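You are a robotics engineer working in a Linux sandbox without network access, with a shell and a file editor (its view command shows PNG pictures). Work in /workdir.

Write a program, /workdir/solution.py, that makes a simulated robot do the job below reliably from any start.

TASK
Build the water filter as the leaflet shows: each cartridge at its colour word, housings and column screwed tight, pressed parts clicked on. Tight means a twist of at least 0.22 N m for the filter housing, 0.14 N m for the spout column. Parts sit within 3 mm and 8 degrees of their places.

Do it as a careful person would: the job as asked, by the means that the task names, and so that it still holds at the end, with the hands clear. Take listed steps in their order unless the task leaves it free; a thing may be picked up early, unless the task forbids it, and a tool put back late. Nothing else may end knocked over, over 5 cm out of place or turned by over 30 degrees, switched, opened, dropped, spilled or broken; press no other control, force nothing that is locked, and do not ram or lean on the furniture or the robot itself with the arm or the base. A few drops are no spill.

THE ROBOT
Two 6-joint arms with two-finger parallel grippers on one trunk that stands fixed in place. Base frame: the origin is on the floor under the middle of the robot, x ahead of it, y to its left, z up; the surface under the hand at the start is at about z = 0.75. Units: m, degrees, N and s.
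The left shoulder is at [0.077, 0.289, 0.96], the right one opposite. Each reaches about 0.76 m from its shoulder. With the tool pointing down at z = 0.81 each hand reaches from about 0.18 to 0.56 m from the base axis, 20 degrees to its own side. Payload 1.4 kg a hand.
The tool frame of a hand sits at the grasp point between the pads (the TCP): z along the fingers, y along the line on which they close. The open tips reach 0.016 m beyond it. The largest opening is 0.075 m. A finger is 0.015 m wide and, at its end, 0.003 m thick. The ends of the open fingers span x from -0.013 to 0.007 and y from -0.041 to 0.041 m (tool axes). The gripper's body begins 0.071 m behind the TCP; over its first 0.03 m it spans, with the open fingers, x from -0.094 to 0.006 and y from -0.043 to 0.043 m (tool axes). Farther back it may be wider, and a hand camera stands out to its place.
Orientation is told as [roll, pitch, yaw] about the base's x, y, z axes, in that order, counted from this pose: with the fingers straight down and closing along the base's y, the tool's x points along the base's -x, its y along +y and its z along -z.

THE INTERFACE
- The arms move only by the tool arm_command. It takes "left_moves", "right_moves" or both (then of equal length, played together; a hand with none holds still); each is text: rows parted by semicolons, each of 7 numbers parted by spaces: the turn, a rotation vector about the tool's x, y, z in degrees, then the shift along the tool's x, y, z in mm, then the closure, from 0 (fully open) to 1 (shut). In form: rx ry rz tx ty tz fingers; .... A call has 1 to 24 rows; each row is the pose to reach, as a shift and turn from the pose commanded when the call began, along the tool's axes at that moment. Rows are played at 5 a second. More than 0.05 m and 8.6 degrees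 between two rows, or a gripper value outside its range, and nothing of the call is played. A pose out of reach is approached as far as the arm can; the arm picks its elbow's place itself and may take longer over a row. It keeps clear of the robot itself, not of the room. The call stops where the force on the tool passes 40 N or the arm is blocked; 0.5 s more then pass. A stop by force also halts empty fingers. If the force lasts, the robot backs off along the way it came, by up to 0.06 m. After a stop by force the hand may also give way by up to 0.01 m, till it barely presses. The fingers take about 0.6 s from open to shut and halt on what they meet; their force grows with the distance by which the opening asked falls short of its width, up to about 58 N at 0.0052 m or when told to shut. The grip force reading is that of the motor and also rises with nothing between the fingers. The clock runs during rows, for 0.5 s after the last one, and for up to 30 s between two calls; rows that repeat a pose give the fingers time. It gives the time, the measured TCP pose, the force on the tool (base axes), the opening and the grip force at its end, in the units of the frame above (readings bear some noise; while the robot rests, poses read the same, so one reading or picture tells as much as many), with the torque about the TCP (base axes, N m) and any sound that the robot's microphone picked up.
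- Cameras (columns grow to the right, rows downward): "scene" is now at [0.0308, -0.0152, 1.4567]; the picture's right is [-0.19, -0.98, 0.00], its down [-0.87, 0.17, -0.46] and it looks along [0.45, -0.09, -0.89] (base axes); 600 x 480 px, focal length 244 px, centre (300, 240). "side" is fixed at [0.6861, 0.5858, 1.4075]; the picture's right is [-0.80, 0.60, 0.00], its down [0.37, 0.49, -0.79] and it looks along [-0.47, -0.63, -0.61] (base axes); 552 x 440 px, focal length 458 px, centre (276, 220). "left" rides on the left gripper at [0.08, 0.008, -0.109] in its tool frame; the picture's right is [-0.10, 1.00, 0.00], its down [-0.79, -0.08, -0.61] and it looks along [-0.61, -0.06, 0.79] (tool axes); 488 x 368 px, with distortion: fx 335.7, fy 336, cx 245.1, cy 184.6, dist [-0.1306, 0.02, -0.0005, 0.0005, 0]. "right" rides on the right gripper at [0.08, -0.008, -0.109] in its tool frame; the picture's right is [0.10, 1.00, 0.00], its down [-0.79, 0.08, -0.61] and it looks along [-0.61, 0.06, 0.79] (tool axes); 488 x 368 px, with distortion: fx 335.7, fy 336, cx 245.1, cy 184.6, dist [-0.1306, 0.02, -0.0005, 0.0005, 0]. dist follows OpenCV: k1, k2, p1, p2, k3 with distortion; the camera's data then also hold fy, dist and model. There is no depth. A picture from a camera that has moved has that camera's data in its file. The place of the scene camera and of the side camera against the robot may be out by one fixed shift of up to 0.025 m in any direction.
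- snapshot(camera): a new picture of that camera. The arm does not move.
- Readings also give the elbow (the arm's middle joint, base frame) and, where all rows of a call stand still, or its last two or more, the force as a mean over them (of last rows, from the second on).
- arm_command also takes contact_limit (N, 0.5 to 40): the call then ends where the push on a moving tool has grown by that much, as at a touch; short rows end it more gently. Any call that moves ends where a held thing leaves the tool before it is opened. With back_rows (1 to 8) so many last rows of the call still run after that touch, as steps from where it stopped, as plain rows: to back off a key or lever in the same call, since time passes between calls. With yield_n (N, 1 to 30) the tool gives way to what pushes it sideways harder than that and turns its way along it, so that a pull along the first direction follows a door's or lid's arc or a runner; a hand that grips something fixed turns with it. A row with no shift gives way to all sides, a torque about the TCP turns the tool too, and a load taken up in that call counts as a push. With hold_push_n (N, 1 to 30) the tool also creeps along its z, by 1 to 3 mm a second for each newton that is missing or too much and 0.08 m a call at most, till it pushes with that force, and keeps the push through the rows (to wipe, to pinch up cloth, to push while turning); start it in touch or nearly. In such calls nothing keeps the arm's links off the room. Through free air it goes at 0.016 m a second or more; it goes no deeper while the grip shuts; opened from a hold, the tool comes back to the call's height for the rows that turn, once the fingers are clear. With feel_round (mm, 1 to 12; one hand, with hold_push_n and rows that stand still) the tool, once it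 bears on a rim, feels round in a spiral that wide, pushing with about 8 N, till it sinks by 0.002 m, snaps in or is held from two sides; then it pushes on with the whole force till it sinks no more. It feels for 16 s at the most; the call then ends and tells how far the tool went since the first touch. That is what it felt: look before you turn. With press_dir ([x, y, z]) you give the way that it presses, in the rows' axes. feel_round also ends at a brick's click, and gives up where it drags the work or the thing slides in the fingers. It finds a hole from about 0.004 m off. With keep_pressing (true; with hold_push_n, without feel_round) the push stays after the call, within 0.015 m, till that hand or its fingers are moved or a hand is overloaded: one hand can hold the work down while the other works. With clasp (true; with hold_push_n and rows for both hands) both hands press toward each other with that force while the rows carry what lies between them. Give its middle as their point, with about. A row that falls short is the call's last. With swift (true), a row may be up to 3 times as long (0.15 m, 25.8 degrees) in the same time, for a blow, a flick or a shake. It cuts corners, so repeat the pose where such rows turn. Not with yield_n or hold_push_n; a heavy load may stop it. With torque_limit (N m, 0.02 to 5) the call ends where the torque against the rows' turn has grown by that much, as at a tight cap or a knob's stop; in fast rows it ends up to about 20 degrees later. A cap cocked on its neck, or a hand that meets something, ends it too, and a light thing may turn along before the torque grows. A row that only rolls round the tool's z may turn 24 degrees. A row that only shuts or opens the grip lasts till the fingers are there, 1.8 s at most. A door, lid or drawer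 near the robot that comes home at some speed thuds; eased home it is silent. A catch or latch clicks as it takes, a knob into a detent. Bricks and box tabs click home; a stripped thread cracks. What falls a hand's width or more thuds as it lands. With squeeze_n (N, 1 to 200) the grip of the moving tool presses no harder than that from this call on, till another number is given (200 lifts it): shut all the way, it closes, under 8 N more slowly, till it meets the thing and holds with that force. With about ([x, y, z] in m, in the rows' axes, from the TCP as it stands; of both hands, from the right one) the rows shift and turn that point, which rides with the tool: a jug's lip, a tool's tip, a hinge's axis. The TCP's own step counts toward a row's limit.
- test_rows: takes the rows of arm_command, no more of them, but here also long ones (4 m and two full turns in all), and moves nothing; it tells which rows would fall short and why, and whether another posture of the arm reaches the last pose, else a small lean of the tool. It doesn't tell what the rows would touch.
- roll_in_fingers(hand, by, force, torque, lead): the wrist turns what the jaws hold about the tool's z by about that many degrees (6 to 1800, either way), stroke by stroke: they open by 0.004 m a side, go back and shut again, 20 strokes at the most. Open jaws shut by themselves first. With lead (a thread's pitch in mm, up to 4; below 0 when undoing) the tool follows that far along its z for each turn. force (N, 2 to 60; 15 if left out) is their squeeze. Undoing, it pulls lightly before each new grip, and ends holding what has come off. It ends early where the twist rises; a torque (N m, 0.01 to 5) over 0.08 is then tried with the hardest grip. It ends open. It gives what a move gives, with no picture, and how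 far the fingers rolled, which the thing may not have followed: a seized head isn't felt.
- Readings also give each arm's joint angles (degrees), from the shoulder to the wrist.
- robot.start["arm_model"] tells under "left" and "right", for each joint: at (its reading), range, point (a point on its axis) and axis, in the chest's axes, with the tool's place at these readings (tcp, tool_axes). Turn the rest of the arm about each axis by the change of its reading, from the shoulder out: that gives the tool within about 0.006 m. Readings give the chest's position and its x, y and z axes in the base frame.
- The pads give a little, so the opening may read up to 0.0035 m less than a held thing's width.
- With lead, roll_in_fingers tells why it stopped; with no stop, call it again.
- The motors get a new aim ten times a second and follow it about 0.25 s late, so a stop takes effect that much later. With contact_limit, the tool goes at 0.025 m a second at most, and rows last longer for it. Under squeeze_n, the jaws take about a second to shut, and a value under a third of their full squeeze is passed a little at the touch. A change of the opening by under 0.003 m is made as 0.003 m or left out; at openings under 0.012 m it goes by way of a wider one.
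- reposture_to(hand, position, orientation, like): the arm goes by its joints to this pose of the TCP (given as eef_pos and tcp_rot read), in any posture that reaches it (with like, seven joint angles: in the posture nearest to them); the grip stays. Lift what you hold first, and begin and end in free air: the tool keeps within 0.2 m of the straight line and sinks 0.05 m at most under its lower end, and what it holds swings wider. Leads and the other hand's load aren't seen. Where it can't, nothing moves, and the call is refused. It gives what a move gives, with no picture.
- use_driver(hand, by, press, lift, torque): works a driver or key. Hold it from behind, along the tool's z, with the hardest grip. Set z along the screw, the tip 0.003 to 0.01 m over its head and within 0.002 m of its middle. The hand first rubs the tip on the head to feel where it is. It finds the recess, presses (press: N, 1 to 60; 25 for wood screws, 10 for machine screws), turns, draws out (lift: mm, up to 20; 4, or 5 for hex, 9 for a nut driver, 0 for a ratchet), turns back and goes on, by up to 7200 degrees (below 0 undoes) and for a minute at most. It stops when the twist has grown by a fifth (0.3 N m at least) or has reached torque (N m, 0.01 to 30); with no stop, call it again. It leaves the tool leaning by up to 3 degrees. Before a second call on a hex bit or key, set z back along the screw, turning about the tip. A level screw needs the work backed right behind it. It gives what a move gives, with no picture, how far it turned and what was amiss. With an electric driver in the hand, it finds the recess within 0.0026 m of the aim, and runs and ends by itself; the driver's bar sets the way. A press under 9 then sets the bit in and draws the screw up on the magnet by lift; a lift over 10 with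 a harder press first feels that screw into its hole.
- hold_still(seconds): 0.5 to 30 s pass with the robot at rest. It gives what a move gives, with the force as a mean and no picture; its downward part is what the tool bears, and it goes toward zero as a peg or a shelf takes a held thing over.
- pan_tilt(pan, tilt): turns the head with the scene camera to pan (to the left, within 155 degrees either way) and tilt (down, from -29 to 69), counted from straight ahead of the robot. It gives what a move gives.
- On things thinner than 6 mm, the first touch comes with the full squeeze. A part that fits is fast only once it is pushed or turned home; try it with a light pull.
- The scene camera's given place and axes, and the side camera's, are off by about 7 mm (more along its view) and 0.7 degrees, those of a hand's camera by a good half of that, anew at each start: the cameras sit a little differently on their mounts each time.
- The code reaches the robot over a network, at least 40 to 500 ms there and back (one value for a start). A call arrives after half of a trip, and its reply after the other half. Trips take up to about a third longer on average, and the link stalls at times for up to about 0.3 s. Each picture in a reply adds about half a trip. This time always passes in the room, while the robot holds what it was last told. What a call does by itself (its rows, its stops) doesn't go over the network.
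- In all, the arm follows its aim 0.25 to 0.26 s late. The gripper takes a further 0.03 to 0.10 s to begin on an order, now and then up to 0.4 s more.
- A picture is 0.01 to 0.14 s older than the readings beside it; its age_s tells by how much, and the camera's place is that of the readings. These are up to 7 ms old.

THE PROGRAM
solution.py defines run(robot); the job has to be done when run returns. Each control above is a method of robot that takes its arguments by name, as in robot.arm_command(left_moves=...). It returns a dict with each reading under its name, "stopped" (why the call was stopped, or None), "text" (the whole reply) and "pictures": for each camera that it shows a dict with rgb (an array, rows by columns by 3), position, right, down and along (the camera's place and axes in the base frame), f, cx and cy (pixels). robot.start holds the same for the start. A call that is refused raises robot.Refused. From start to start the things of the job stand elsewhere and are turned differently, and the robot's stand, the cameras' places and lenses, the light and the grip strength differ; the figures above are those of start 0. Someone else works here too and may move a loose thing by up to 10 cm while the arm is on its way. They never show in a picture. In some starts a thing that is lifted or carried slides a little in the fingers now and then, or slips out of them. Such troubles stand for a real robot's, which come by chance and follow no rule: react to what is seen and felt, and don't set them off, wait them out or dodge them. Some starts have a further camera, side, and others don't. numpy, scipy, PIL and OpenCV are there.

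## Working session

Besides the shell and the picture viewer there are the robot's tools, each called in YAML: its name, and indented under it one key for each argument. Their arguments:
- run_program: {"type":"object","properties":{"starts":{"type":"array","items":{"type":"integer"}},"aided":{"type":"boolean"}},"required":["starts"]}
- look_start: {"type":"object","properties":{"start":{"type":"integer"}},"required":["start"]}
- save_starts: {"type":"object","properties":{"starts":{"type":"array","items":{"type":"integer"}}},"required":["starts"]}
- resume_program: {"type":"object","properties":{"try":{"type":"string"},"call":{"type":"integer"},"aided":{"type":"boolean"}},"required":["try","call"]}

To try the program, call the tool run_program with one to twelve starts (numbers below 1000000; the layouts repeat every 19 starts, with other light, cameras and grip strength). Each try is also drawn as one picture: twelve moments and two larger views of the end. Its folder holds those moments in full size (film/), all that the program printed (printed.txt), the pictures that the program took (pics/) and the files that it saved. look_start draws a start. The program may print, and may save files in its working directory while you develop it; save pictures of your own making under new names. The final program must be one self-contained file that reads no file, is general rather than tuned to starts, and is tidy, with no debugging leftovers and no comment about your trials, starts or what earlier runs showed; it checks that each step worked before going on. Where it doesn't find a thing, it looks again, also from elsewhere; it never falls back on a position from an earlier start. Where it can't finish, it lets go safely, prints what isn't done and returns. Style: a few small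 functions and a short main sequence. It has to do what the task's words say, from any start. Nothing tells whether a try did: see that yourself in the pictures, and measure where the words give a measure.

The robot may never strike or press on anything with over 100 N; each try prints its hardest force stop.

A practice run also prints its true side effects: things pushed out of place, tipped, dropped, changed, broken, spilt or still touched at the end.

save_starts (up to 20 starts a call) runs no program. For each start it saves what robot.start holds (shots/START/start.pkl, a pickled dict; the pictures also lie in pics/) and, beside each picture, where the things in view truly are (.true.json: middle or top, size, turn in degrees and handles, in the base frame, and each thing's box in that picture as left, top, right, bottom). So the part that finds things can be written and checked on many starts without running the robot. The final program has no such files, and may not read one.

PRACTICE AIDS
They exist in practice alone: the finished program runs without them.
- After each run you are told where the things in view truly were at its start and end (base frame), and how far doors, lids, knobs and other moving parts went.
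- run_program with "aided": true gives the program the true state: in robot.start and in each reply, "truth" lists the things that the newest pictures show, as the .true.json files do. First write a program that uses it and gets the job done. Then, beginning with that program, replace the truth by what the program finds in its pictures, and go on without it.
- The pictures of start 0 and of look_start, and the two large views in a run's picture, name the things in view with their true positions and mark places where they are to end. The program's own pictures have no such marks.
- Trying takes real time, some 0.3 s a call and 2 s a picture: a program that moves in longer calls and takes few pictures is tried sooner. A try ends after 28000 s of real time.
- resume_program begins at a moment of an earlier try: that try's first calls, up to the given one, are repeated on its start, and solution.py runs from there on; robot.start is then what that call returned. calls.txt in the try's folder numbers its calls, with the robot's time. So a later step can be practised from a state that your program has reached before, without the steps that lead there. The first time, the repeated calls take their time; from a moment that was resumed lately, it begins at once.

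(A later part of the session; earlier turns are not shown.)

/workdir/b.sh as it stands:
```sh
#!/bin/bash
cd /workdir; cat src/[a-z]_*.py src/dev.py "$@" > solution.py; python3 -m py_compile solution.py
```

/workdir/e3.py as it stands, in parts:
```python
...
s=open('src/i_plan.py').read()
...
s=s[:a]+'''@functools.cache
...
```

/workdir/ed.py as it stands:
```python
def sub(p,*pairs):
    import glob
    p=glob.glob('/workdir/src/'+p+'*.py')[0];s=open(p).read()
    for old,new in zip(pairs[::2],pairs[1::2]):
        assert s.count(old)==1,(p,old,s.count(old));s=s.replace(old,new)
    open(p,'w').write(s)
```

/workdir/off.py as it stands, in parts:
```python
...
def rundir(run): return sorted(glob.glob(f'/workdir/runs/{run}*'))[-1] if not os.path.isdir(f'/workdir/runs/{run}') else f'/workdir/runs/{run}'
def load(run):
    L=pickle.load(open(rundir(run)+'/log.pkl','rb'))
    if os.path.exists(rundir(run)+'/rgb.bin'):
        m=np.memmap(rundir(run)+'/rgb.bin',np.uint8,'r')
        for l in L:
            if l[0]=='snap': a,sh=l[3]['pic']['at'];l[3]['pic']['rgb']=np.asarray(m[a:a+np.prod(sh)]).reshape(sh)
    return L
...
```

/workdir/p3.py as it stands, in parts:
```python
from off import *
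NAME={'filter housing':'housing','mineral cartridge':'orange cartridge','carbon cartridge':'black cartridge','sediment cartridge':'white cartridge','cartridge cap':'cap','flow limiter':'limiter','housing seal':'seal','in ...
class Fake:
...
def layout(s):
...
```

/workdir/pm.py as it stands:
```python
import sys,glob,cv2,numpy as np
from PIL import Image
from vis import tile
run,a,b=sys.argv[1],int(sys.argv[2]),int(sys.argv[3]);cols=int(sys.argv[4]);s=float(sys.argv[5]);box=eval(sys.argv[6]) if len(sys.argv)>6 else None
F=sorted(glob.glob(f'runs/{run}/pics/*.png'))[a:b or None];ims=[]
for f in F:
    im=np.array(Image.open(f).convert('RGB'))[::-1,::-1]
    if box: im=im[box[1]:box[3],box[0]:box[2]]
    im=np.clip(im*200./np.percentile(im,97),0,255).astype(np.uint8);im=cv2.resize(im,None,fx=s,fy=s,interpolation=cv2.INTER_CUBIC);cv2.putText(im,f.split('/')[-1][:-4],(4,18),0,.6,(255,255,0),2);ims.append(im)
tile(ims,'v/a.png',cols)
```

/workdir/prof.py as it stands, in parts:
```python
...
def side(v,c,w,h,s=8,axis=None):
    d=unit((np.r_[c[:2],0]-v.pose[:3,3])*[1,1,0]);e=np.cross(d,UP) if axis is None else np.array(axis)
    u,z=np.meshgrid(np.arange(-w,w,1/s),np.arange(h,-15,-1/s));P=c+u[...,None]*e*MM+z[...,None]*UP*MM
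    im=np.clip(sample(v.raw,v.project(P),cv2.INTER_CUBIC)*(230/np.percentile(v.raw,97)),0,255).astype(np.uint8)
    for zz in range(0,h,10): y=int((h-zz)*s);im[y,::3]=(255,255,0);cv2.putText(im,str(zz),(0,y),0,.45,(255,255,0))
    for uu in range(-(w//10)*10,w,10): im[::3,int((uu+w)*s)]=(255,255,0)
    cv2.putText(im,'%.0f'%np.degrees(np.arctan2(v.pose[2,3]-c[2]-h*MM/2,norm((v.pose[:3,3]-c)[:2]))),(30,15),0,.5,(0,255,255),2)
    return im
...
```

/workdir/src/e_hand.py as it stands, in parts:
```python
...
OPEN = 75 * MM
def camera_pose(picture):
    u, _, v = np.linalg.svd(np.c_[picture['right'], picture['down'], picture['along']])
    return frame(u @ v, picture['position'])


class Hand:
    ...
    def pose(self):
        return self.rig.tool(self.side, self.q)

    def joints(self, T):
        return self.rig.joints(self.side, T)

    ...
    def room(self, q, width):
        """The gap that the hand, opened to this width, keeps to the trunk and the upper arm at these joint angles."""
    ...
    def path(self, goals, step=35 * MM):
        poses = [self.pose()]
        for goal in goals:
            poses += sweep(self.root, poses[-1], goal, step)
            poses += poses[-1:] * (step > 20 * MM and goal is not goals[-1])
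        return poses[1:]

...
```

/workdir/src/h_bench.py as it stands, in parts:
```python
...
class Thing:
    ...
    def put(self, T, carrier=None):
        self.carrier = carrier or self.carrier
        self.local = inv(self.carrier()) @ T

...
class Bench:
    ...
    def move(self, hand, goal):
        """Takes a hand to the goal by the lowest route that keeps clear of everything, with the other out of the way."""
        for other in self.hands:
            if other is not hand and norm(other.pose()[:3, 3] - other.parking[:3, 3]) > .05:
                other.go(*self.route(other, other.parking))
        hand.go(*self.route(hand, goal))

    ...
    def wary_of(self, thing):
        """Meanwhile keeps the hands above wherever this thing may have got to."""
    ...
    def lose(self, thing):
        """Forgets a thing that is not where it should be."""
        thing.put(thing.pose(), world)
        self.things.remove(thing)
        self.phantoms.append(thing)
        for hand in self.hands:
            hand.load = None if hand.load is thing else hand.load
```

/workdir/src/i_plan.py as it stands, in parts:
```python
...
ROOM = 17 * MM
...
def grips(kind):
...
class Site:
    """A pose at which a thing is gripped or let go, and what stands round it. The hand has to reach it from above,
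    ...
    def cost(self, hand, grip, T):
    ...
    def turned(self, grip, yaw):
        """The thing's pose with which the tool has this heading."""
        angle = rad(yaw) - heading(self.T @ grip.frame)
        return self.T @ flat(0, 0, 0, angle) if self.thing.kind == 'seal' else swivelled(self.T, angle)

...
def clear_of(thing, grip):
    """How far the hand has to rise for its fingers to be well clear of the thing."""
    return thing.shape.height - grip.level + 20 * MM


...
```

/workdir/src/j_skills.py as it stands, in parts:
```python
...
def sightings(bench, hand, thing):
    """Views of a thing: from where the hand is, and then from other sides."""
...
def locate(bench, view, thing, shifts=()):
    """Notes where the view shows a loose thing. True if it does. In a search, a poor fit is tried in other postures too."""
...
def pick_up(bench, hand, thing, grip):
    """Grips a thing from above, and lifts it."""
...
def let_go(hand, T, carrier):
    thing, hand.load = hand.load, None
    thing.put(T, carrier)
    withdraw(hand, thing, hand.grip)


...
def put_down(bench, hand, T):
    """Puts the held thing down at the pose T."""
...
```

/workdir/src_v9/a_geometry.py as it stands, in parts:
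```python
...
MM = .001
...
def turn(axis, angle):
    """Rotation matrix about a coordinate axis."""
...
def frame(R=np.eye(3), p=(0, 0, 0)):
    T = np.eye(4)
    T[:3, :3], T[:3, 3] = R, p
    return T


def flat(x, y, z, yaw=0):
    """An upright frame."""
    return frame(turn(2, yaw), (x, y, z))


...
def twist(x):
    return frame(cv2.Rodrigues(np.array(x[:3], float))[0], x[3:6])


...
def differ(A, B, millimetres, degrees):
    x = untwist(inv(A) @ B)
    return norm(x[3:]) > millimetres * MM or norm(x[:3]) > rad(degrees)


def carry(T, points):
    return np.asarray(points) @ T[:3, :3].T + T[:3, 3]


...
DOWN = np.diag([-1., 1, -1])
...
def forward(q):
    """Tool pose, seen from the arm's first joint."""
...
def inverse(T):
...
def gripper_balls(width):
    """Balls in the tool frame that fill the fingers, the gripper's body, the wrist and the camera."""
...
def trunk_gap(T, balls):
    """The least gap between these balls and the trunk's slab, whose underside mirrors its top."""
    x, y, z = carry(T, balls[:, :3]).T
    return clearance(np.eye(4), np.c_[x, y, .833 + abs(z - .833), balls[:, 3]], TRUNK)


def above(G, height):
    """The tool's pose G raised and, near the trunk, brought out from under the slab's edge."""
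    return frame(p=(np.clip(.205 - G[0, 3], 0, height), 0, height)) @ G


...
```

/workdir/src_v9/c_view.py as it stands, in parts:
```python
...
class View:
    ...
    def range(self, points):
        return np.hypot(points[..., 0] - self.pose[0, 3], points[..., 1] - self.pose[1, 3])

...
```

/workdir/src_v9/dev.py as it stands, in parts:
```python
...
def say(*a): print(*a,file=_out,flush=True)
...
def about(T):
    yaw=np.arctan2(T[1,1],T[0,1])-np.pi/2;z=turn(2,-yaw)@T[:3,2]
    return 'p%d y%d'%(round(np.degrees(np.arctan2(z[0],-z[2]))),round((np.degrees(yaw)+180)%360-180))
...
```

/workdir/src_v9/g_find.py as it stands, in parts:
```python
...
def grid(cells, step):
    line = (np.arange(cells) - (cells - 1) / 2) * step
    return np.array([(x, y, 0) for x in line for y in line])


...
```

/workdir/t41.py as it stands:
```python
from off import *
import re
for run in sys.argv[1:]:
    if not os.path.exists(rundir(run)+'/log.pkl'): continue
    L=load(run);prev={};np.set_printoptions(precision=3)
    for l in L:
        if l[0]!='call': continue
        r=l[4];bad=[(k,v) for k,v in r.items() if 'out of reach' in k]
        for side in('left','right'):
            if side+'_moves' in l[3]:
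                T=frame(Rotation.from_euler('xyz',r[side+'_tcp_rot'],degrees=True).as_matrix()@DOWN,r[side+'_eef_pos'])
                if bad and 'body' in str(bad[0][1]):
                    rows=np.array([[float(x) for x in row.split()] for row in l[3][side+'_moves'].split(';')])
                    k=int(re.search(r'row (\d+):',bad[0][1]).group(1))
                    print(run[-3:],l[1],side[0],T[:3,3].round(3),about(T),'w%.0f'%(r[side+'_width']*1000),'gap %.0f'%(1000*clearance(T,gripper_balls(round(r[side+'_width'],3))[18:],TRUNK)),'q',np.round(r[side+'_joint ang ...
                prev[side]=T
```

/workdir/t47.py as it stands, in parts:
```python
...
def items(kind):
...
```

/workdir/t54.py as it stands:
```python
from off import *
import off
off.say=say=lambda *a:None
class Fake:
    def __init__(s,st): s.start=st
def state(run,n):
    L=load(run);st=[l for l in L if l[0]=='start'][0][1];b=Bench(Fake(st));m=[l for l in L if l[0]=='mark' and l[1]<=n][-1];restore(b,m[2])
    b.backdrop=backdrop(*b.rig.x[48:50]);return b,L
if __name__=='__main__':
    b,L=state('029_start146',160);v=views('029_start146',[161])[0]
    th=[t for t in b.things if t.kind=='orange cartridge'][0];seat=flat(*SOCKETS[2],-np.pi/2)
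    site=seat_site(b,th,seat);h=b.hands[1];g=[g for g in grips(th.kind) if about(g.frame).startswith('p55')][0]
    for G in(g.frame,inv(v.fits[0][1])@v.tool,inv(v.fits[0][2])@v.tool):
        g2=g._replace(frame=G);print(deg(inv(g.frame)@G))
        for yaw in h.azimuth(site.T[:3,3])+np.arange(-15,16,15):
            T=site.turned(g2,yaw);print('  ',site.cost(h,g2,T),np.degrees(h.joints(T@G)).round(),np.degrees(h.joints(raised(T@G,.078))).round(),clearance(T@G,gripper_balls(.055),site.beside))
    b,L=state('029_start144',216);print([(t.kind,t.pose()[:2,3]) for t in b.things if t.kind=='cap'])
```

View /workdir/v/a.png

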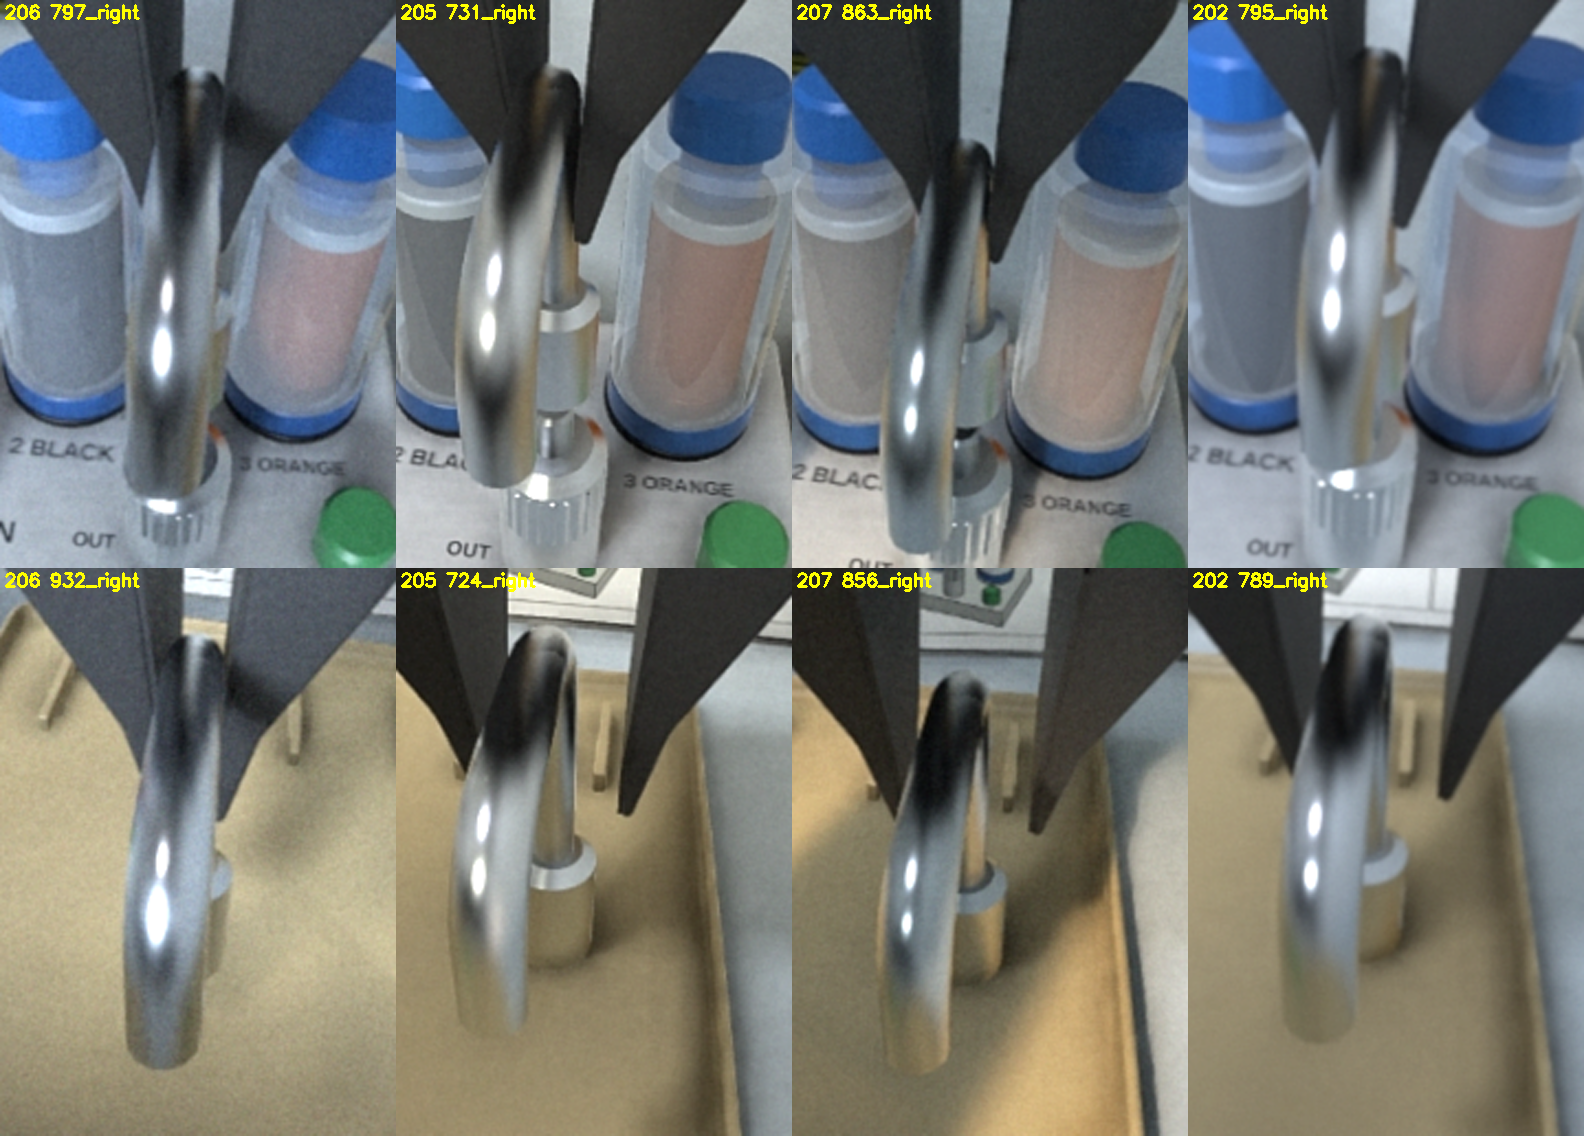

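```bash
cd /workdir; tail -115 runs/034_start201/calls.txt | awk '{printf "%s:%s%s ", $1, int($2), substr($4,1,1)}'; echo; python3 pm.py 034_start201 -24 0 6 .55
```

```text
252:536a 253:538a 254:539a 255:541a 256:542a 257:543a 258:545a 259:546s 260:549a 261:549s 262:552a 263:553a 264:553s 265:555a 266:557a 267:557s 268:563a 269:563s 270:565a 271:567a 272:568a 273:570a 274:571a 275:572a 276:573a 277:576a 278:576s 279:583a 280:583s 281:586a 282:587a 283:588a 284:589a 285:590a 286:596a 287:596s 288:597a 289:599a 290:600a 291:600s 292:602a 293:604a 294:610a 295:611a 296:611s 297:614a 298:615a 299:616a 300:618a 301:624a 302:625a 303:631a 304:632a 305:633s 306:634a 307:635a 308:636s 309:638a 310:639a 311:644a 312:644s 313:646a 314:648a 315:650a 316:651a 317:652a 318:653a 319:654a 320:656a 321:656s 322:660a 323:663a 324:663s 325:667a 326:668a 327:668a 328:669a 329:670a 330:675a 331:675s 332:679a 333:680a 334:680a 335:681a 336:682a 337:686a 338:686s 339:690a 340:691a 341:692a 342:693a 343:694a 344:698a 345:698s 346:702a 347:703a 348:704a 349:705a 350:706a 351:710a 352:710s 353:714a 354:715a 355:716a 356:717a 357:717a 358:722a 359:722s 360:726a 361:727a 362:728a 363:729a 364:730a 365:731a 366:733a 
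```

View /workdir/v/a.png

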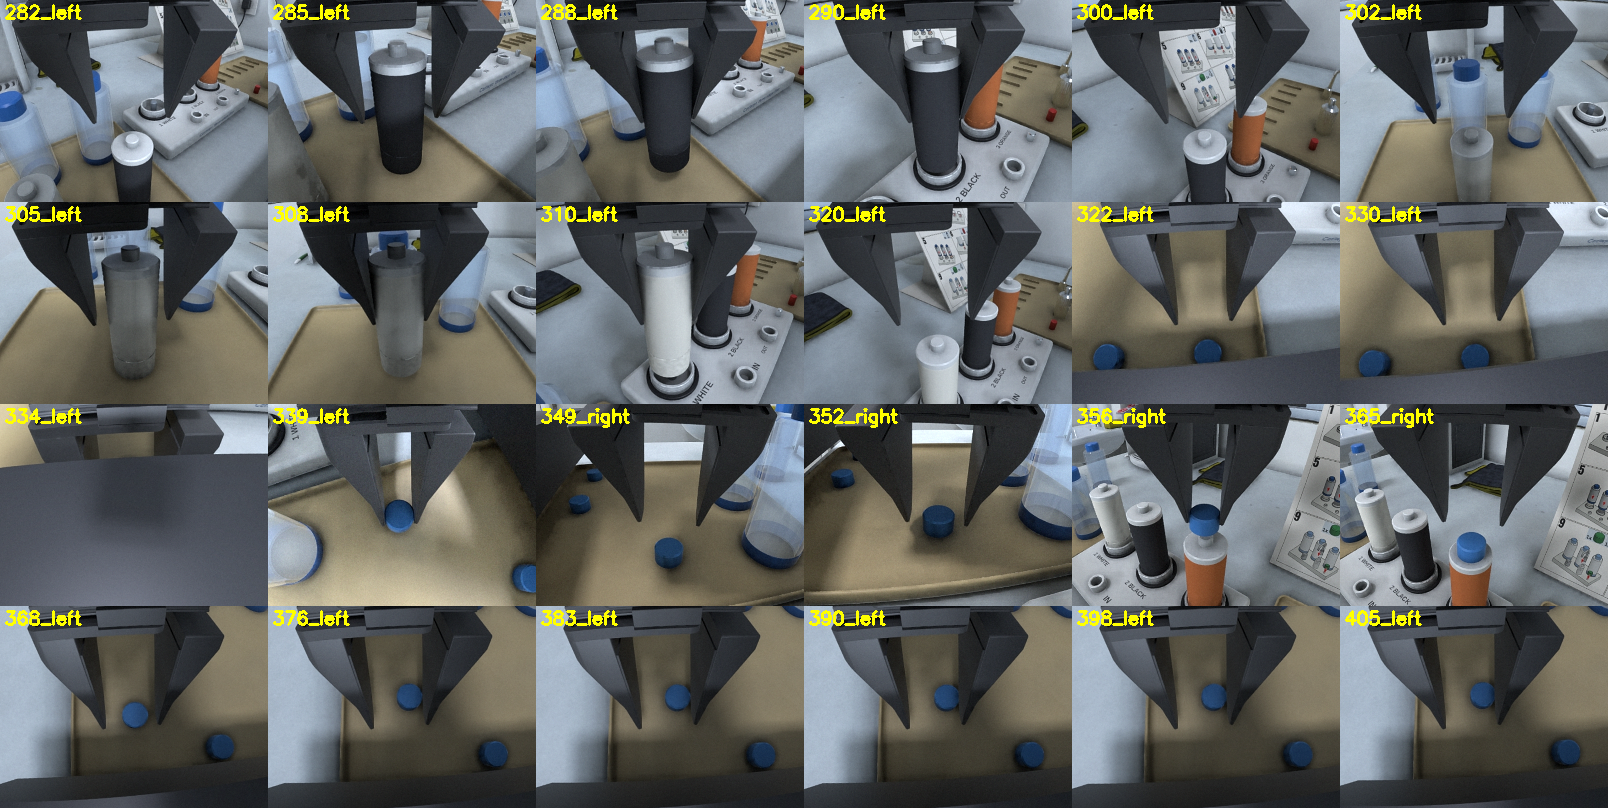

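View /workdir/runs/034_start201/film.png

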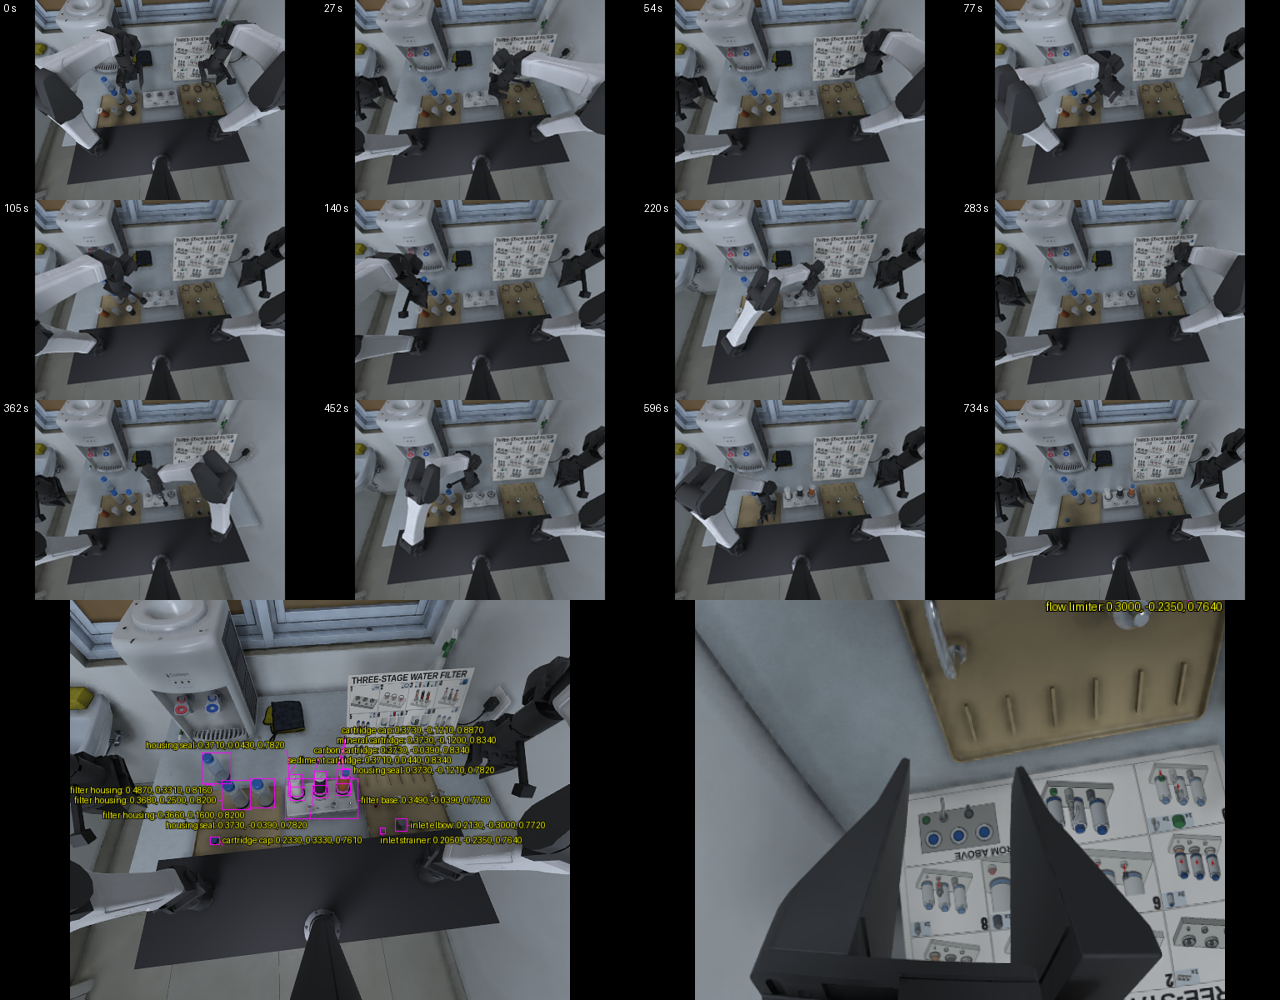

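```bash
cd /workdir; cat runs/034_start201/pics/368_left.json | head -c 900; echo; cat > t66.py <<'E'
from p3 import *
b=layout(11);h=b.hands[1];np.set_printoptions(precision=3)
for n in (322,330,334,339,368,376,383,405):
    j=json.load(open(f'runs/034_start201/pics/{n}_left.json'));T=camera_pose(j)@inv(h.mount);q=inverse(inv(h.root)@T)
    print(n,T[:3,3],about(T),np.degrees(q).round(),'room %.1f'%(h.room(q,.04)*1000),'cam',np.round(j['position'],3))
b.things=[t for t in b.things if 'cartridge' not in t.kind];caps=[t for t in b.things if t.kind=='cap']
th=max(caps,key=lambda t:t.pose()[1,3]);th.put(flat(.233,.333,.754));s=Site(b,th,th.pose())
out=[]
for g in grips('cap'):
    for yaw in range(-90,121,15):
        T=s.turned(g,yaw);c=s.cost(h,g,T);low=T@g.frame
        if c<100: out.append((c+g.cost,about(low),[round(h.room(h.joints(above(low,z)),.04)*1000) for z in(0,.01,.02,.03)],np.degrees(h.joints(low)).round()))
for o in sorted(out,key=lambda o:o[0])[:14]: print('%.1f'%o[0],*o[1:])
E
python3 t66.py; python3 t41.py $(ls runs | grep -E "^03[0-3]_") | cut -c1-170 | awk '!s[$1 $3 $4 $5 $6 $7 $8]++' | head -40
```

```text
{"position": [0.1789, 0.3532, 0.934], "right": [0.1144, 0.9923, -0.0457], "down": [0.9687, -0.1012, 0.2265], "along": [0.2201, -0.0702, -0.9729], "f": 335.7, "cx": 245.1, "cy": 184.6, "fy": 336.0, "dist": [-0.1306, 0.02, -0.0005, 0.0005, 0], "model": "radial", "age_s": 0.049}
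322 [0.201 0.162 0.801] p-18 y-2 [-31.  23.  39.  44. -10. -27.] room 25.7 cam [0.158 0.173 0.928]
330 [0.205 0.161 0.801] p-17 y-2 [-31.  22.  39.  43.  -9. -27.] room 29.1 cam [0.16  0.174 0.927]
334 [0.171 0.158 0.772] p-18 y-2 [-35.  24.  47.  33. -11. -32.] room 0.6 cam [0.128 0.17  0.899]
339 [0.262 0.15  0.794] p-19 y-107 [-55.  27.  34.  40.  16.  50.] room 13.9 cam [0.278 0.187 0.923]
368 [0.206 0.345 0.802] p-25 y-2 [ 9. 25. 40. 49.  4. 10.] room 31.9 cam [0.179 0.353 0.934]
376 [0.21  0.347 0.799] p-24 y0 [10. 25. 40. 48.  4.  9.] room 36.4 cam [0.18  0.354 0.93 ]
383 [0.211 0.347 0.799] p-23 y0 [10. 25. 40. 48.  4.  9.] room 36.9 cam [0.18  0.354 0.93 ]
405 [0.209 0.349 0.799] p-24 y0 [11. 25. 40. 48.  4. 10.] room 34.8 cam [0.179 0.356 0.931]
0.8 p10 y75 [15, 15, 17, 21] [ 14.   2.  66.  17.   9. -60.]
0.8 p0 y15 [16, 18, 18, 13] [12. 11. 56. 22.  0. -3.]
0.8 p0 y0 [16, 18, 18, 14] [ 9. 11. 57. 22.  0.  9.]
0.8 p0 y30 [16, 23, 22, 17] [ 15.  11.  57.  22.   0. -15.]
0.9 p0 y-15 [16, 26, 27, 22] [ 6. 11. 57. 22.  0. 21.]
0.9 p20 y75 [11, 11, 12, 17] [  5.  -2.  70.  15.  19. -69.]
0.9 p0 y45 [16, 26, 32, 31] [ 17.  10.  58.  22.   0. -28.]
1.0 p0 y-30 [16, 26, 36, 38] [ 3. 10. 58. 22.  0. 33.]
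1.1 p0 y60 [21, 24, 25, 28] [ 20.   9.  59.  21.   0. -40.]
1.1 p10 y90 [16, 16, 18, 23] [ 15.   1.  66.  20.  10. -75.]
1.1 p0 y-45 [16, 26, 32, 32] [ 1.  9. 60. 21.  0. 46.]
1.2 p10 y-75 [15, 15, 17, 21] [  7.   1.  66.  21. -10.  82.]
1.2 p0 y75 [19, 19, 21, 25] [ 22.   8.  61.  21.   0. -53.]
1.3 p20 y90 [16, 16, 18, 21] [  5.   0.  67.  21.  20. -85.]
163 205 l [0.186 0.164 0.863] p-4 y-49 w40 gap 11 q [ 42   2 132  51  82  -8] row 13/23 [ 31.   2. -58.] 0.003 moved [-12.   3.  59.]
171 686 r [ 0.296 -0.193  0.793] p45 y44 w24 gap 2 q [ 14   0 168 -29  69 -22] row 1/4 [34. 11. -6.] 0.028 moved [-0. -0. -0.]
171 716 r [ 0.294 -0.194  0.793] p46 y59 w24 gap 30 q [  8   3 162 -16  55 -40] row 1/4 [24. 13. -2.] 0.009 moved [-1. -1. -1.]
182 221 l [0.186 0.164 0.862] p-5 y-46 w41 gap 11 q [ 41   3 131  51  82  -6] row 12/23 [ 27.   3. -56.] 0.001 moved [-10.   4.  58.]
182 290 l [0.183 0.248 0.873] p-1 y-89 w40 gap 18 q [ 37 -19 146  56  90 -52] row 6/22 [ 2. 14.  9.] 0.002 moved [ 10.   0. -10.]
```

```bash
cd /workdir; cat > t67.py <<'E'
from t54 import *
import re
def parts(h,q,width):
    T,balls=forward(q),gripper_balls(round(width,3))
    x,y,z=turn(1,-q[1])@(turn(2,-q[0])@carry(T,(.09,0,-.121))-[.02,0,0])
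    return np.round(np.array([trunk_gap(h.root@T,balls[18:-2])-6*MM,trunk_gap(h.root@T,balls[-2:]),norm([x,max(abs(y)-.02,0),min(z,0)])-.062])*1000),np.round(np.array([x,y,z])*1000),np.round(carry(h.root@T,(.09,0,-.121))*1000)
for run,n in (('033_start163',205),('033_start182',221),('033_start182',290)):
    b,L=state(run,n);calls=[l for l in L if l[0]=='call'];k=[i for i,l in enumerate(calls) if l[1]==n][0];l=calls[k];side='left';h=b.hands[1]
    P=lambda r:frame(Rotation.from_euler('xyz',r[side+'_tcp_rot'],degrees=True).as_matrix()@DOWN,r[side+'_eef_pos'])
    T0=P(calls[k-1][4]);rows=np.array([[float(x) for x in row.split()] for row in l[3][side+'_moves'].split(';')])
    print(run,n,[v for k,v in l[4].items() if 'out of reach' in k],l[4]['stopped'])
    for i,r in enumerate(rows):
        T=T0@twist(np.r_[rad(r[:3]),r[3:6]*MM]);q=inverse(inv(h.root)@T);print('  ',i+1,T[:3,3].round(3),about(T),np.degrees(q).round(),*parts(h,q,.04))
E
python3 t67.py | cut -c1-200
```

```text
033_start163 205 ["row 13 (row 13: the arm would meet the robot's body; short by 0.003 m and 7.0 degrees)"] None
   1 [0.204 0.157 0.832] p-16 y-2 [-31.  17.  37.  50. -10. -28.] [28. 89. 68.] [120. -69.  50.] [152. 163. 973.]
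   2 [0.203 0.157 0.852] p-16 y-2 [-31.  14.  35.  55. -10. -28.] [28. 94. 65.] [117. -69.  63.] [151. 163. 993.]
   3 [0.203 0.157 0.852] p-16 y-2 [-31.  14.  35.  55. -10. -28.] [28. 94. 65.] [117. -69.  63.] [151. 163. 993.]
   4 [0.199 0.161 0.849] p-16 y-6 [-32.  13.  37.  54.  -9. -25.] [21. 84. 57.] [111. -62.  56.] [145. 172. 989.]
   5 [0.198 0.161 0.85 ] p-15 y-10 [-33.  12.  37.  53.  -8. -22.] [19. 78. 51.] [107. -56.  54.] [143. 178. 990.]
   6 [0.197 0.161 0.852] p-13 y-15 [-34.  11.  37.  53.  -8. -18.] [16. 73. 46.] [104. -48.  51.] [142. 186. 990.]
   7 [0.196 0.162 0.854] p-12 y-20 [-35.  10.  38.  53.  -8. -15.] [13. 67. 40.] [100. -40.  48.] [140. 194. 990.]
   8 [0.194 0.162 0.856] p-10 y-25 [-37.   8.  38.  52.  -8. -10.] [11. 62. 35.] [ 96. -30.  45.] [140. 203. 990.]
   9 [0.193 0.163 0.858] p-9 y-31 [-38.   7.  39.  52.  -8.  -6.] [ 9. 57. 31.] [ 93. -20.  41.] [140. 212. 990.]
   10 [0.191 0.163 0.86 ] p-7 y-37 [-40.   5.  40.  52.  -7.  -1.] [ 7. 54. 28.] [90. -9. 38.] [141. 222. 990.]
   11 [0.19  0.163 0.863] p-5 y-44 [-41.   3.  41.  51.  -7.   3.] [ 7. 51. 25.] [87.  2. 34.] [143. 230. 990.]
   12 [0.188 0.164 0.865] p-3 y-51 [-43.   1.  42.  51.  -7.   8.] [ 7. 48. 22.] [84. 14. 31.] [146. 239. 989.]
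   13 [0.186 0.164 0.868] p-1 y-57 [-45.  -1.  43.  51.  -6.  13.] [ 9. 46. 21.] [83. 25. 27.] [150. 246. 989.]
   14 [0.184 0.165 0.87 ] p1 y-64 [-46.  -4.  44.  50.  -6.  18.] [11. 46. 21.] [81. 36. 24.] [155. 253. 989.]
   15 [0.183 0.165 0.873] p3 y-71 [-48.  -6.  45.  50.  -5.  22.] [13. 47. 23.] [81. 47. 21.] [160. 258. 989.]
   16 [0.181 0.165 0.875] p4 y-77 [-50.  -8.  46.  50.  -5.  27.] [15. 50. 26.] [80. 56. 18.] [165. 262. 990.]
   17 [0.179 0.166 0.878] p5 y-83 [-52. -11.  47.  50.  -4.  31.] [17. 53. 30.] [80. 65. 16.] [171. 265. 991.]
   18 [0.177 0.166 0.88 ] p6 y-88 [-53. -13.  48.  50.  -4.  35.] [18. 57. 34.] [80. 73. 14.] [176. 267. 991.]
   19 [0.176 0.166 0.882] p6 y-93 [-55. -15.  49.  50.  -3.  38.] [19. 61. 39.] [81. 80. 12.] [180. 269. 993.]
   20 [0.172 0.169 0.884] p6 y-98 [-56. -17.  50.  51.  -3.  41.] [21. 64. 42.] [80. 86. 12.] [183. 271. 995.]
   21 [0.171 0.17  0.885] p6 y-102 [-57. -19.  51.  51.  -2.  44.] [22. 67. 45.] [80. 91. 11.] [187. 271. 996.]
   22 [0.17  0.17  0.887] p6 y-105 [-58. -20.  52.  51.  -2.  46.] [23. 70. 48.] [81. 95. 10.] [190. 271. 997.]
   23 [0.17  0.17  0.887] p6 y-105 [-58. -20.  52.  51.  -2.  46.] [23. 70. 48.] [81. 95. 10.] [190. 271. 997.]
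033_start182 221 ["row 12 (row 12: the arm would meet the robot's body; short by 0.001 m and 3.0 degrees)"] None
   1 [0.202 0.156 0.833] p-17 y-3 [-31.  17.  37.  50. -10. -27.] [26. 88. 66.] [118. -68.  51.] [151. 164. 975.]
   2 [0.202 0.158 0.853] p-17 y-2 [-31.  14.  35.  55. -10. -27.] [27. 93. 63.] [116. -68.  64.] [151. 165. 995.]
   3 [0.202 0.158 0.853] p-17 y-2 [-31.  14.  35.  55. -10. -27.] [27. 93. 63.] [116. -68.  64.] [151. 165. 995.]
   4 [0.198 0.161 0.85 ] p-16 y-7 [-32.  13.  37.  54.  -9. -24.] [20. 83. 55.] [109. -61.  57.] [145. 174. 991.]
   5 [0.197 0.162 0.852] p-15 y-10 [-33.  12.  37.  54.  -9. -21.] [18. 78. 50.] [106. -55.  54.] [143. 180. 991.]
   6 [0.196 0.162 0.853] p-14 y-15 [-34.  11.  37.  53.  -9. -18.] [15. 72. 44.] [102. -47.  52.] [142. 188. 991.]
   7 [0.195 0.162 0.855] p-12 y-20 [-35.  10.  38.  53.  -8. -14.] [13. 67. 39.] [ 99. -39.  49.] [141. 196. 992.]
   8 [0.194 0.163 0.857] p-11 y-25 [-36.   8.  38.  53.  -8. -10.] [11. 61. 34.] [ 95. -29.  45.] [140. 205. 991.]
   9 [0.192 0.163 0.859] p-9 y-31 [-38.   7.  39.  52.  -8.  -5.] [ 9. 57. 30.] [ 92. -19.  42.] [140. 214. 991.]
   10 [0.191 0.164 0.861] p-7 y-38 [-39.   5.  40.  52.  -8.  -1.] [ 8. 54. 27.] [89. -8. 38.] [142. 223. 991.]
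   11 [0.19  0.164 0.864] p-5 y-44 [-41.   3.  41.  52.  -7.   4.] [ 8. 51. 24.] [86.  4. 35.] [144. 232. 991.]
   12 [0.188 0.165 0.866] p-3 y-51 [-42.   1.  42.  51.  -7.   9.] [ 9. 48. 22.] [84. 15. 31.] [147. 240. 990.]
   13 [0.186 0.165 0.869] p-1 y-58 [-44.  -2.  43.  51.  -7.  14.] [10. 47. 21.] [83. 26. 28.] [151. 248. 990.]
   14 [0.185 0.165 0.871] p1 y-64 [-46.  -4.  44.  51.  -6.  18.] [12. 47. 21.] [82. 37. 25.] [156. 254. 990.]
   15 [0.183 0.166 0.874] p3 y-71 [-48.  -6.  45.  51.  -6.  23.] [14. 48. 23.] [81. 48. 22.] [161. 259. 990.]
   16 [0.181 0.166 0.876] p4 y-77 [-50.  -9.  46.  50.  -5.  27.] [16. 51. 27.] [81. 58. 19.] [167. 264. 991.]
   17 [0.18  0.166 0.879] p5 y-83 [-51. -11.  47.  50.  -5.  32.] [17. 54. 31.] [81. 66. 16.] [172. 267. 991.]
   18 [0.178 0.167 0.881] p6 y-89 [-53. -13.  48.  50.  -4.  36.] [19. 58. 36.] [81. 74. 14.] [177. 269. 992.]
   19 [0.177 0.167 0.883] p6 y-94 [-54. -15.  49.  50.  -4.  39.] [20. 62. 40.] [82. 81. 12.] [182. 270. 993.]
   20 [0.176 0.167 0.885] p7 y-98 [-56. -17.  50.  51.  -3.  42.] [22. 66. 44.] [82. 87. 11.] [186. 270. 994.]
   21 [0.172 0.171 0.886] p6 y-102 [-57. -19.  51.  51.  -3.  45.] [23. 69. 47.] [82. 92. 11.] [189. 272. 997.]
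   22 [0.172 0.171 0.887] p6 y-105 [-58. -20.  52.  52.  -2.  47.] [24. 72. 50.] [82. 96. 10.] [191. 272. 998.]
   23 [0.172 0.171 0.887] p6 y-105 [-58. -20.  52.  52.  -2.  47.] [24. 72. 50.] [82. 96. 10.] [191. 272. 998.]
033_start182 290 ["row 6 (row 6: the arm would meet the robot's body; short by 0.002 m and 4.0 degrees)"] None
   1 [0.178 0.242 0.886] p2 y-110 [-43. -31.  58.  60.  -1.  67.] [24. 88. 66.] [ 77. 122.   5.] [ 205.  332. 1004.]
   2 [0.179 0.242 0.885] p2 y-106 [-42. -29.  57.  59.  -1.  64.] [22. 85. 63.] [ 76. 120.   7.] [ 202.  333. 1003.]
   3 [0.181 0.242 0.882] p2 y-101 [-41. -26.  57.  58.  -1.  61.] [20. 81. 59.] [ 74. 116.   9.] [ 198.  334. 1001.]
   4 [0.183 0.243 0.88 ] p1 y-96 [-39. -23.  56.  57.  -1.  57.] [19. 77. 55.] [ 73. 111.  11.] [194. 335. 999.]
   5 [0.185 0.243 0.878] p1 y-91 [-37. -20.  55.  56.  -2.  53.] [17. 72. 50.] [ 71. 106.  13.] [190. 334. 997.]
   6 [0.188 0.243 0.875] p0 y-84 [-36. -17.  54.  56.  -2.  49.] [14. 67. 44.] [ 70. 100.  16.] [185. 333. 996.]
   7 [0.19  0.243 0.872] p-1 y-78 [-34. -14.  52.  55.  -2.  44.] [12. 62. 38.] [69. 92. 18.] [180. 331. 994.]
   8 [0.192 0.244 0.869] p-2 y-71 [-32. -11.  51.  55.  -2.  40.] [11. 57. 32.] [68. 84. 21.] [175. 327. 993.]
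   9 [0.194 0.244 0.866] p-4 y-65 [-30.  -8.  50.  54.  -2.  35.] [10. 52. 26.] [68. 75. 24.] [171. 323. 992.]
   10 [0.197 0.245 0.863] p-6 y-58 [-28.  -5.  48.  54.  -2.  30.] [10. 48. 20.] [68. 66. 26.] [167. 317. 992.]
   11 [0.199 0.245 0.86 ] p-7 y-51 [-26.  -2.  47.  54.  -2.  25.] [10. 45. 15.] [69. 56. 29.] [163. 311. 991.]
   12 [0.201 0.245 0.858] p-9 y-45 [-25.   1.  46.  54.  -2.  21.] [12. 43. 12.] [70. 46. 32.] [161. 304. 991.]
   13 [0.204 0.247 0.855] p-11 y-39 [-23.   3.  45.  54.  -1.  16.] [16. 43. 11.] [71. 36. 35.] [160. 297. 991.]
   14 [0.202 0.249 0.854] p-13 y-33 [-22.   5.  44.  55.  -1.  12.] [16. 44. 10.] [71. 27. 39.] [158. 290. 992.]
   15 [0.204 0.249 0.852] p-15 y-28 [-21.   7.  43.  55.  -1.   8.] [19. 45. 11.] [73. 18. 41.] [158. 283. 992.]
   16 [0.205 0.249 0.85 ] p-16 y-24 [-19.   9.  42.  55.  -1.   5.] [21. 47. 13.] [75. 10. 43.] [158. 276. 991.]
   17 [0.206 0.249 0.849] p-17 y-20 [-18.  10.  41.  55.  -1.   2.] [24. 49. 15.] [77.  3. 45.] [159. 270. 990.]
   18 [0.207 0.249 0.847] p-17 y-17 [-18.  11.  41.  56.  -1.  -1.] [26. 50. 17.] [79. -2. 46.] [160. 266. 990.]
   19 [0.207 0.249 0.847] p-17 y-17 [-18.  11.  41.  56.  -1.  -1.] [26. 50. 17.] [79. -2. 46.] [160. 266. 990.]
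   20 [0.202 0.25  0.824] p-18 y-17 [-18.  14.  44.  50.  -1.  -1.] [21. 36. 16.] [78. -3. 27.] [156. 266. 967.]
   21 [0.202 0.249 0.804] p-18 y-17 [-18.  18.  45.  45.  -1.  -1.] [20. 33. 20.] [82. -3. 13.] [156. 265. 947.]
   22 [0.202 0.249 0.804] p-18 y-17 [-18.  18.  45.  45.  -1.  -1.] [20. 33. 20.] [82. -3. 13.] [156. 265. 947.]
```

```bash
cd /workdir; cat > t68.py <<'E'
from t54 import *
import re
bad=[];ok=[]
for run in sys.argv[1:]:
    if not os.path.exists(rundir(run)+'/log.pkl'): continue
    L=load(run);prev={};st=[l for l in L if l[0]=='start'][0][1]
    P=lambda r,side:frame(Rotation.from_euler('xyz',r[side+'_tcp_rot'],degrees=True).as_matrix()@DOWN,r[side+'_eef_pos'])
    last=st
    for l in L:
        if l[0]!='call': continue
        r=l[4];ref=[v for k,v in r.items() if 'out of reach' in k and 'body' in str(v)]
        for side in('left','right'):
            if side+'_moves' in l[3]:
                T0=P(last,side);rows=np.array([[float(x) for x in row.split()] for row in l[3][side+'_moves'].split(';')]);w=round(r[side+'_width'],3);balls=gripper_balls(w)
                k=int(re.search(r'row (\d+):',ref[0]).group(1)) if ref else 0
                for i,row in enumerate(rows):
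                    T=T0@twist(np.r_[rad(row[:3]),row[3:6]*MM])
                    if T[0,3]>.3: continue
                    if k and i+1>k: break
                    e=(run[-3:],l[1],i+1,side[0],T[:3,3].round(3),about(T),w,round(trunk_gap(T,balls[:18])*1000),round(trunk_gap(T,balls[18:-2])*1000),round(trunk_gap(T,balls[-2:])*1000))
                    (bad if i+1==k else ok).append(e)
        last=r
print('REFUSED')
for e in bad:
    if min(e[-3:])>-5: print(*e)
print('PASSED tips');seen=set()
for e in sorted(ok,key=lambda e:e[-3]):
    if e[:2] not in seen and len(seen)<10: seen.add(e[:2]);print(*e)
print('PASSED body');seen=set()
for e in sorted(ok,key=lambda e:e[-2]):
    if e[:2] not in seen and len(seen)<8: seen.add(e[:2]);print(*e)
E
python3 t68.py $(ls runs | grep -E "^0(29|3[0-3])_") | cut -c1-150
```

```text
REFUSED
138 241 2 l [0.21  0.392 0.779] p36 y110 0.041 25 11 72
144 242 9 l [0.117 0.216 0.9  ] p2 y-142 0.0 22 14 81
163 205 13 l [0.186 0.164 0.868] p-1 y-57 0.04 -1 15 46
171 716 1 r [ 0.274 -0.203  0.778] p41 y58 0.025 98 39 11
171 717 1 r [ 0.275 -0.202  0.779] p41 y58 0.025 99 39 11
171 718 1 r [ 0.269 -0.204  0.776] p40 y58 0.025 94 35 6
171 719 1 r [ 0.266 -0.206  0.774] p39 y58 0.025 92 33 3
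171 720 1 r [ 0.266 -0.205  0.774] p39 y58 0.025 92 35 4
171 721 1 r [ 0.266 -0.206  0.773] p40 y57 0.025 92 32 2
171 722 1 r [ 0.27  -0.206  0.774] p39 y57 0.025 95 37 6
171 723 1 r [ 0.262 -0.205  0.773] p39 y58 0.025 89 30 0
171 724 1 r [ 0.266 -0.205  0.774] p39 y58 0.025 92 33 3
182 221 12 l [0.188 0.165 0.866] p-3 y-51 0.041 1 15 48
182 290 6 l [0.188 0.243 0.875] p0 y-84 0.04 0 20 67
PASSED tips
182 225 1 l [0.186 0.164 0.862] p-5 y-46 0.058 -6 12 49
182 293 1 l [0.183 0.248 0.873] p-1 y-89 0.04 -3 18 68
182 294 1 l [0.183 0.248 0.873] p-1 y-89 0.04 -3 18 68
163 208 1 l [0.187 0.164 0.863] p-4 y-49 0.04 0 11 48
163 209 1 l [0.186 0.164 0.863] p-4 y-49 0.04 0 11 48
182 224 1 l [0.186 0.164 0.862] p-5 y-46 0.041 0 11 49
182 295 1 l [0.187 0.245 0.872] p-1 y-85 0.04 0 17 66
163 299 7 l [0.177 0.246 0.879] p0 y-113 0.041 1 23 88
182 226 1 l [0.188 0.165 0.862] p-4 y-47 0.042 1 11 49
182 290 5 l [0.185 0.243 0.878] p1 y-91 0.04 1 23 72
PASSED body
163 304 4 l [0.174 0.256 0.773] p-13 y13 0.041 29 2 0
182 299 4 l [0.174 0.249 0.775] p-18 y-18 0.04 26 2 6
168 194 1 r [ 0.278 -0.213  0.793] p-17 y144 0.075 78 3 169
163 306 1 l [0.174 0.256 0.774] p-13 y13 0.022 28 4 1
182 232 1 l [0.169 0.158 0.773] p-18 y-2 0.022 28 5 37
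168 195 1 r [ 0.282 -0.21   0.816] p-17 y144 0.075 82 6 181
163 216 1 l [0.17  0.159 0.771] p-18 y-2 0.022 29 6 35
182 301 1 l [0.175 0.25  0.775] p-18 y-18 0.022 26 6 8
```

```bash
cd /workdir; python3 - <<'E'
from ed import sub
sub('e_', "balls[18:-2]) - 6 * MM", "balls[:-2]) - 6 * MM")
sub('j_', """        thing.failed.append(hand.pose())
        if hand.width < grip.width / 2:""", """        if hand.width < grip.width / 2:""",
"""        thing.failed.append(hand.pose())
        let_go(hand, thing.pose(), world)""", """        let_go(hand, thing.pose(), world)""",
"""        thing.put(poses[0])
        hand.opening = min(grip.width + ROOM, OPEN)
        bench.move(hand, above(poses[0] @ grip.frame, clear_of(thing, grip)))
        with bench.wary_of(thing):
            seen = any(locate(bench, view, thing, grid(15, 2 * MM)) for view in sightings(bench, hand, thing))
        if not seen:
            say('  NOT THERE')
            bench.lose(thing)
        elif not differ(poses[0], thing.pose(), 9, 12) and Site(bench, thing, thing.pose()).cost(hand, grip, thing.pose()) < total + 6:
            pick_up(bench, hand, thing, grip)
            if direct:
                return hand
            put_down(bench, hand, poses[1])
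""", """        thing.put(poses[0])
        try:
            if still_there(bench, hand, thing, grip) and Site(bench, thing, thing.pose()).cost(hand, grip, thing.pose()) < total + 6:
                pick_up(bench, hand, thing, grip)
        except Mishap:
            thing.failed.append(poses[0] @ grip.frame)
            raise
        if hand.load and direct:
            return hand
        if hand.load:
            put_down(bench, hand, poses[1])
""",
"""def fetch(bench, kind, seat):""", """def still_there(bench, hand, thing, grip):
    \"\"\"Takes the hand over a thing, and looks whether that is where it was last seen.\"\"\"
    T, hand.opening = thing.pose(), min(grip.width + ROOM, OPEN)
    bench.move(hand, above(T @ grip.frame, clear_of(thing, grip)))
    with bench.wary_of(thing):
        seen = any(locate(bench, view, thing, grid(15, 2 * MM)) for view in sightings(bench, hand, thing))
    if not seen:
        say('  NOT THERE')
        bench.lose(thing)
    return seen and not differ(T, thing.pose(), 9, 12)


def fetch(bench, kind, seat):""")
E
cat > x1.py <<'E'
_lf=leaflet
def leaflet(rig):
    L=_lf(rig);return [L[k-1] for k in ([4,5,6,7,8,9] if rig.x[48]<.37 else [16,18])]
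E
./b.sh x1.py; python3 p3.py 11 0 | cut -c1-900
```

```text
S11 111s sea r l0 p10y30 c1 (1 p27); sea r l0 p10y45 c1 (0 p20); sea r l0 p20y45 c1 (0 p20); ora l l50 p27y-60 c0; bla l l50 p20y-45 c0; whi l l50 p20y-45 c0; cap r l4 p-27y-60 c12; cap RELAY l l4 p-27y30 c11 l l4 p10y-45 c0; cap l l4 p-27y-135 c21; hou r l69 p27y45 c0 [r l118 p10y99 140]; hou l l69 p27y-30 c0 [r l118 p10y109 140]; hou l l69 p20y-45 c1 [l l118 p10y31 140]; str r l10 p-15y135 c4; lim l l10 p41y-45 c2; elb RELAY r l14 p-10y125 c26 r l22 p0y165 c17; col r l42 p34y30 c3 [r l42 p34y61 100]; kno RELAY r l5 p-10y-30 c32 l l8 p-10y-150 c22; spo r l46 p20y0 c1
S0 84s sea r l0 p10y30 c1 (1 p10); sea r l0 p10y30 c1 (0 p20); sea r l0 p20y45 c0 (0 p20); ora l l50 p34y-60 c1; bla r l50 p20y30 c0; whi l l50 p20y-45 c0; cap r l4 p-10y-30 c2; cap r l4 p48y30 c4; cap l l4 p-10y-135 c4; hou r l69 p27y45 c0 [r l118 p10y92 140]; hou l l69 p27y-30 c0 [r l118 p10y104 140]; hou l l69 p20y-45 c0 [l l118 p20y26 140]; str r l10 p-15y135 c4; lim r l10 p41y45 c3; elb RELAY r l14 p0y145 c23 l l22 p0y-165 c15; col r l42 p34y30 c2 [r l42 p34y64 120]; kno r l8 p48y75 c11; spo r l46 p20y0 c0
```

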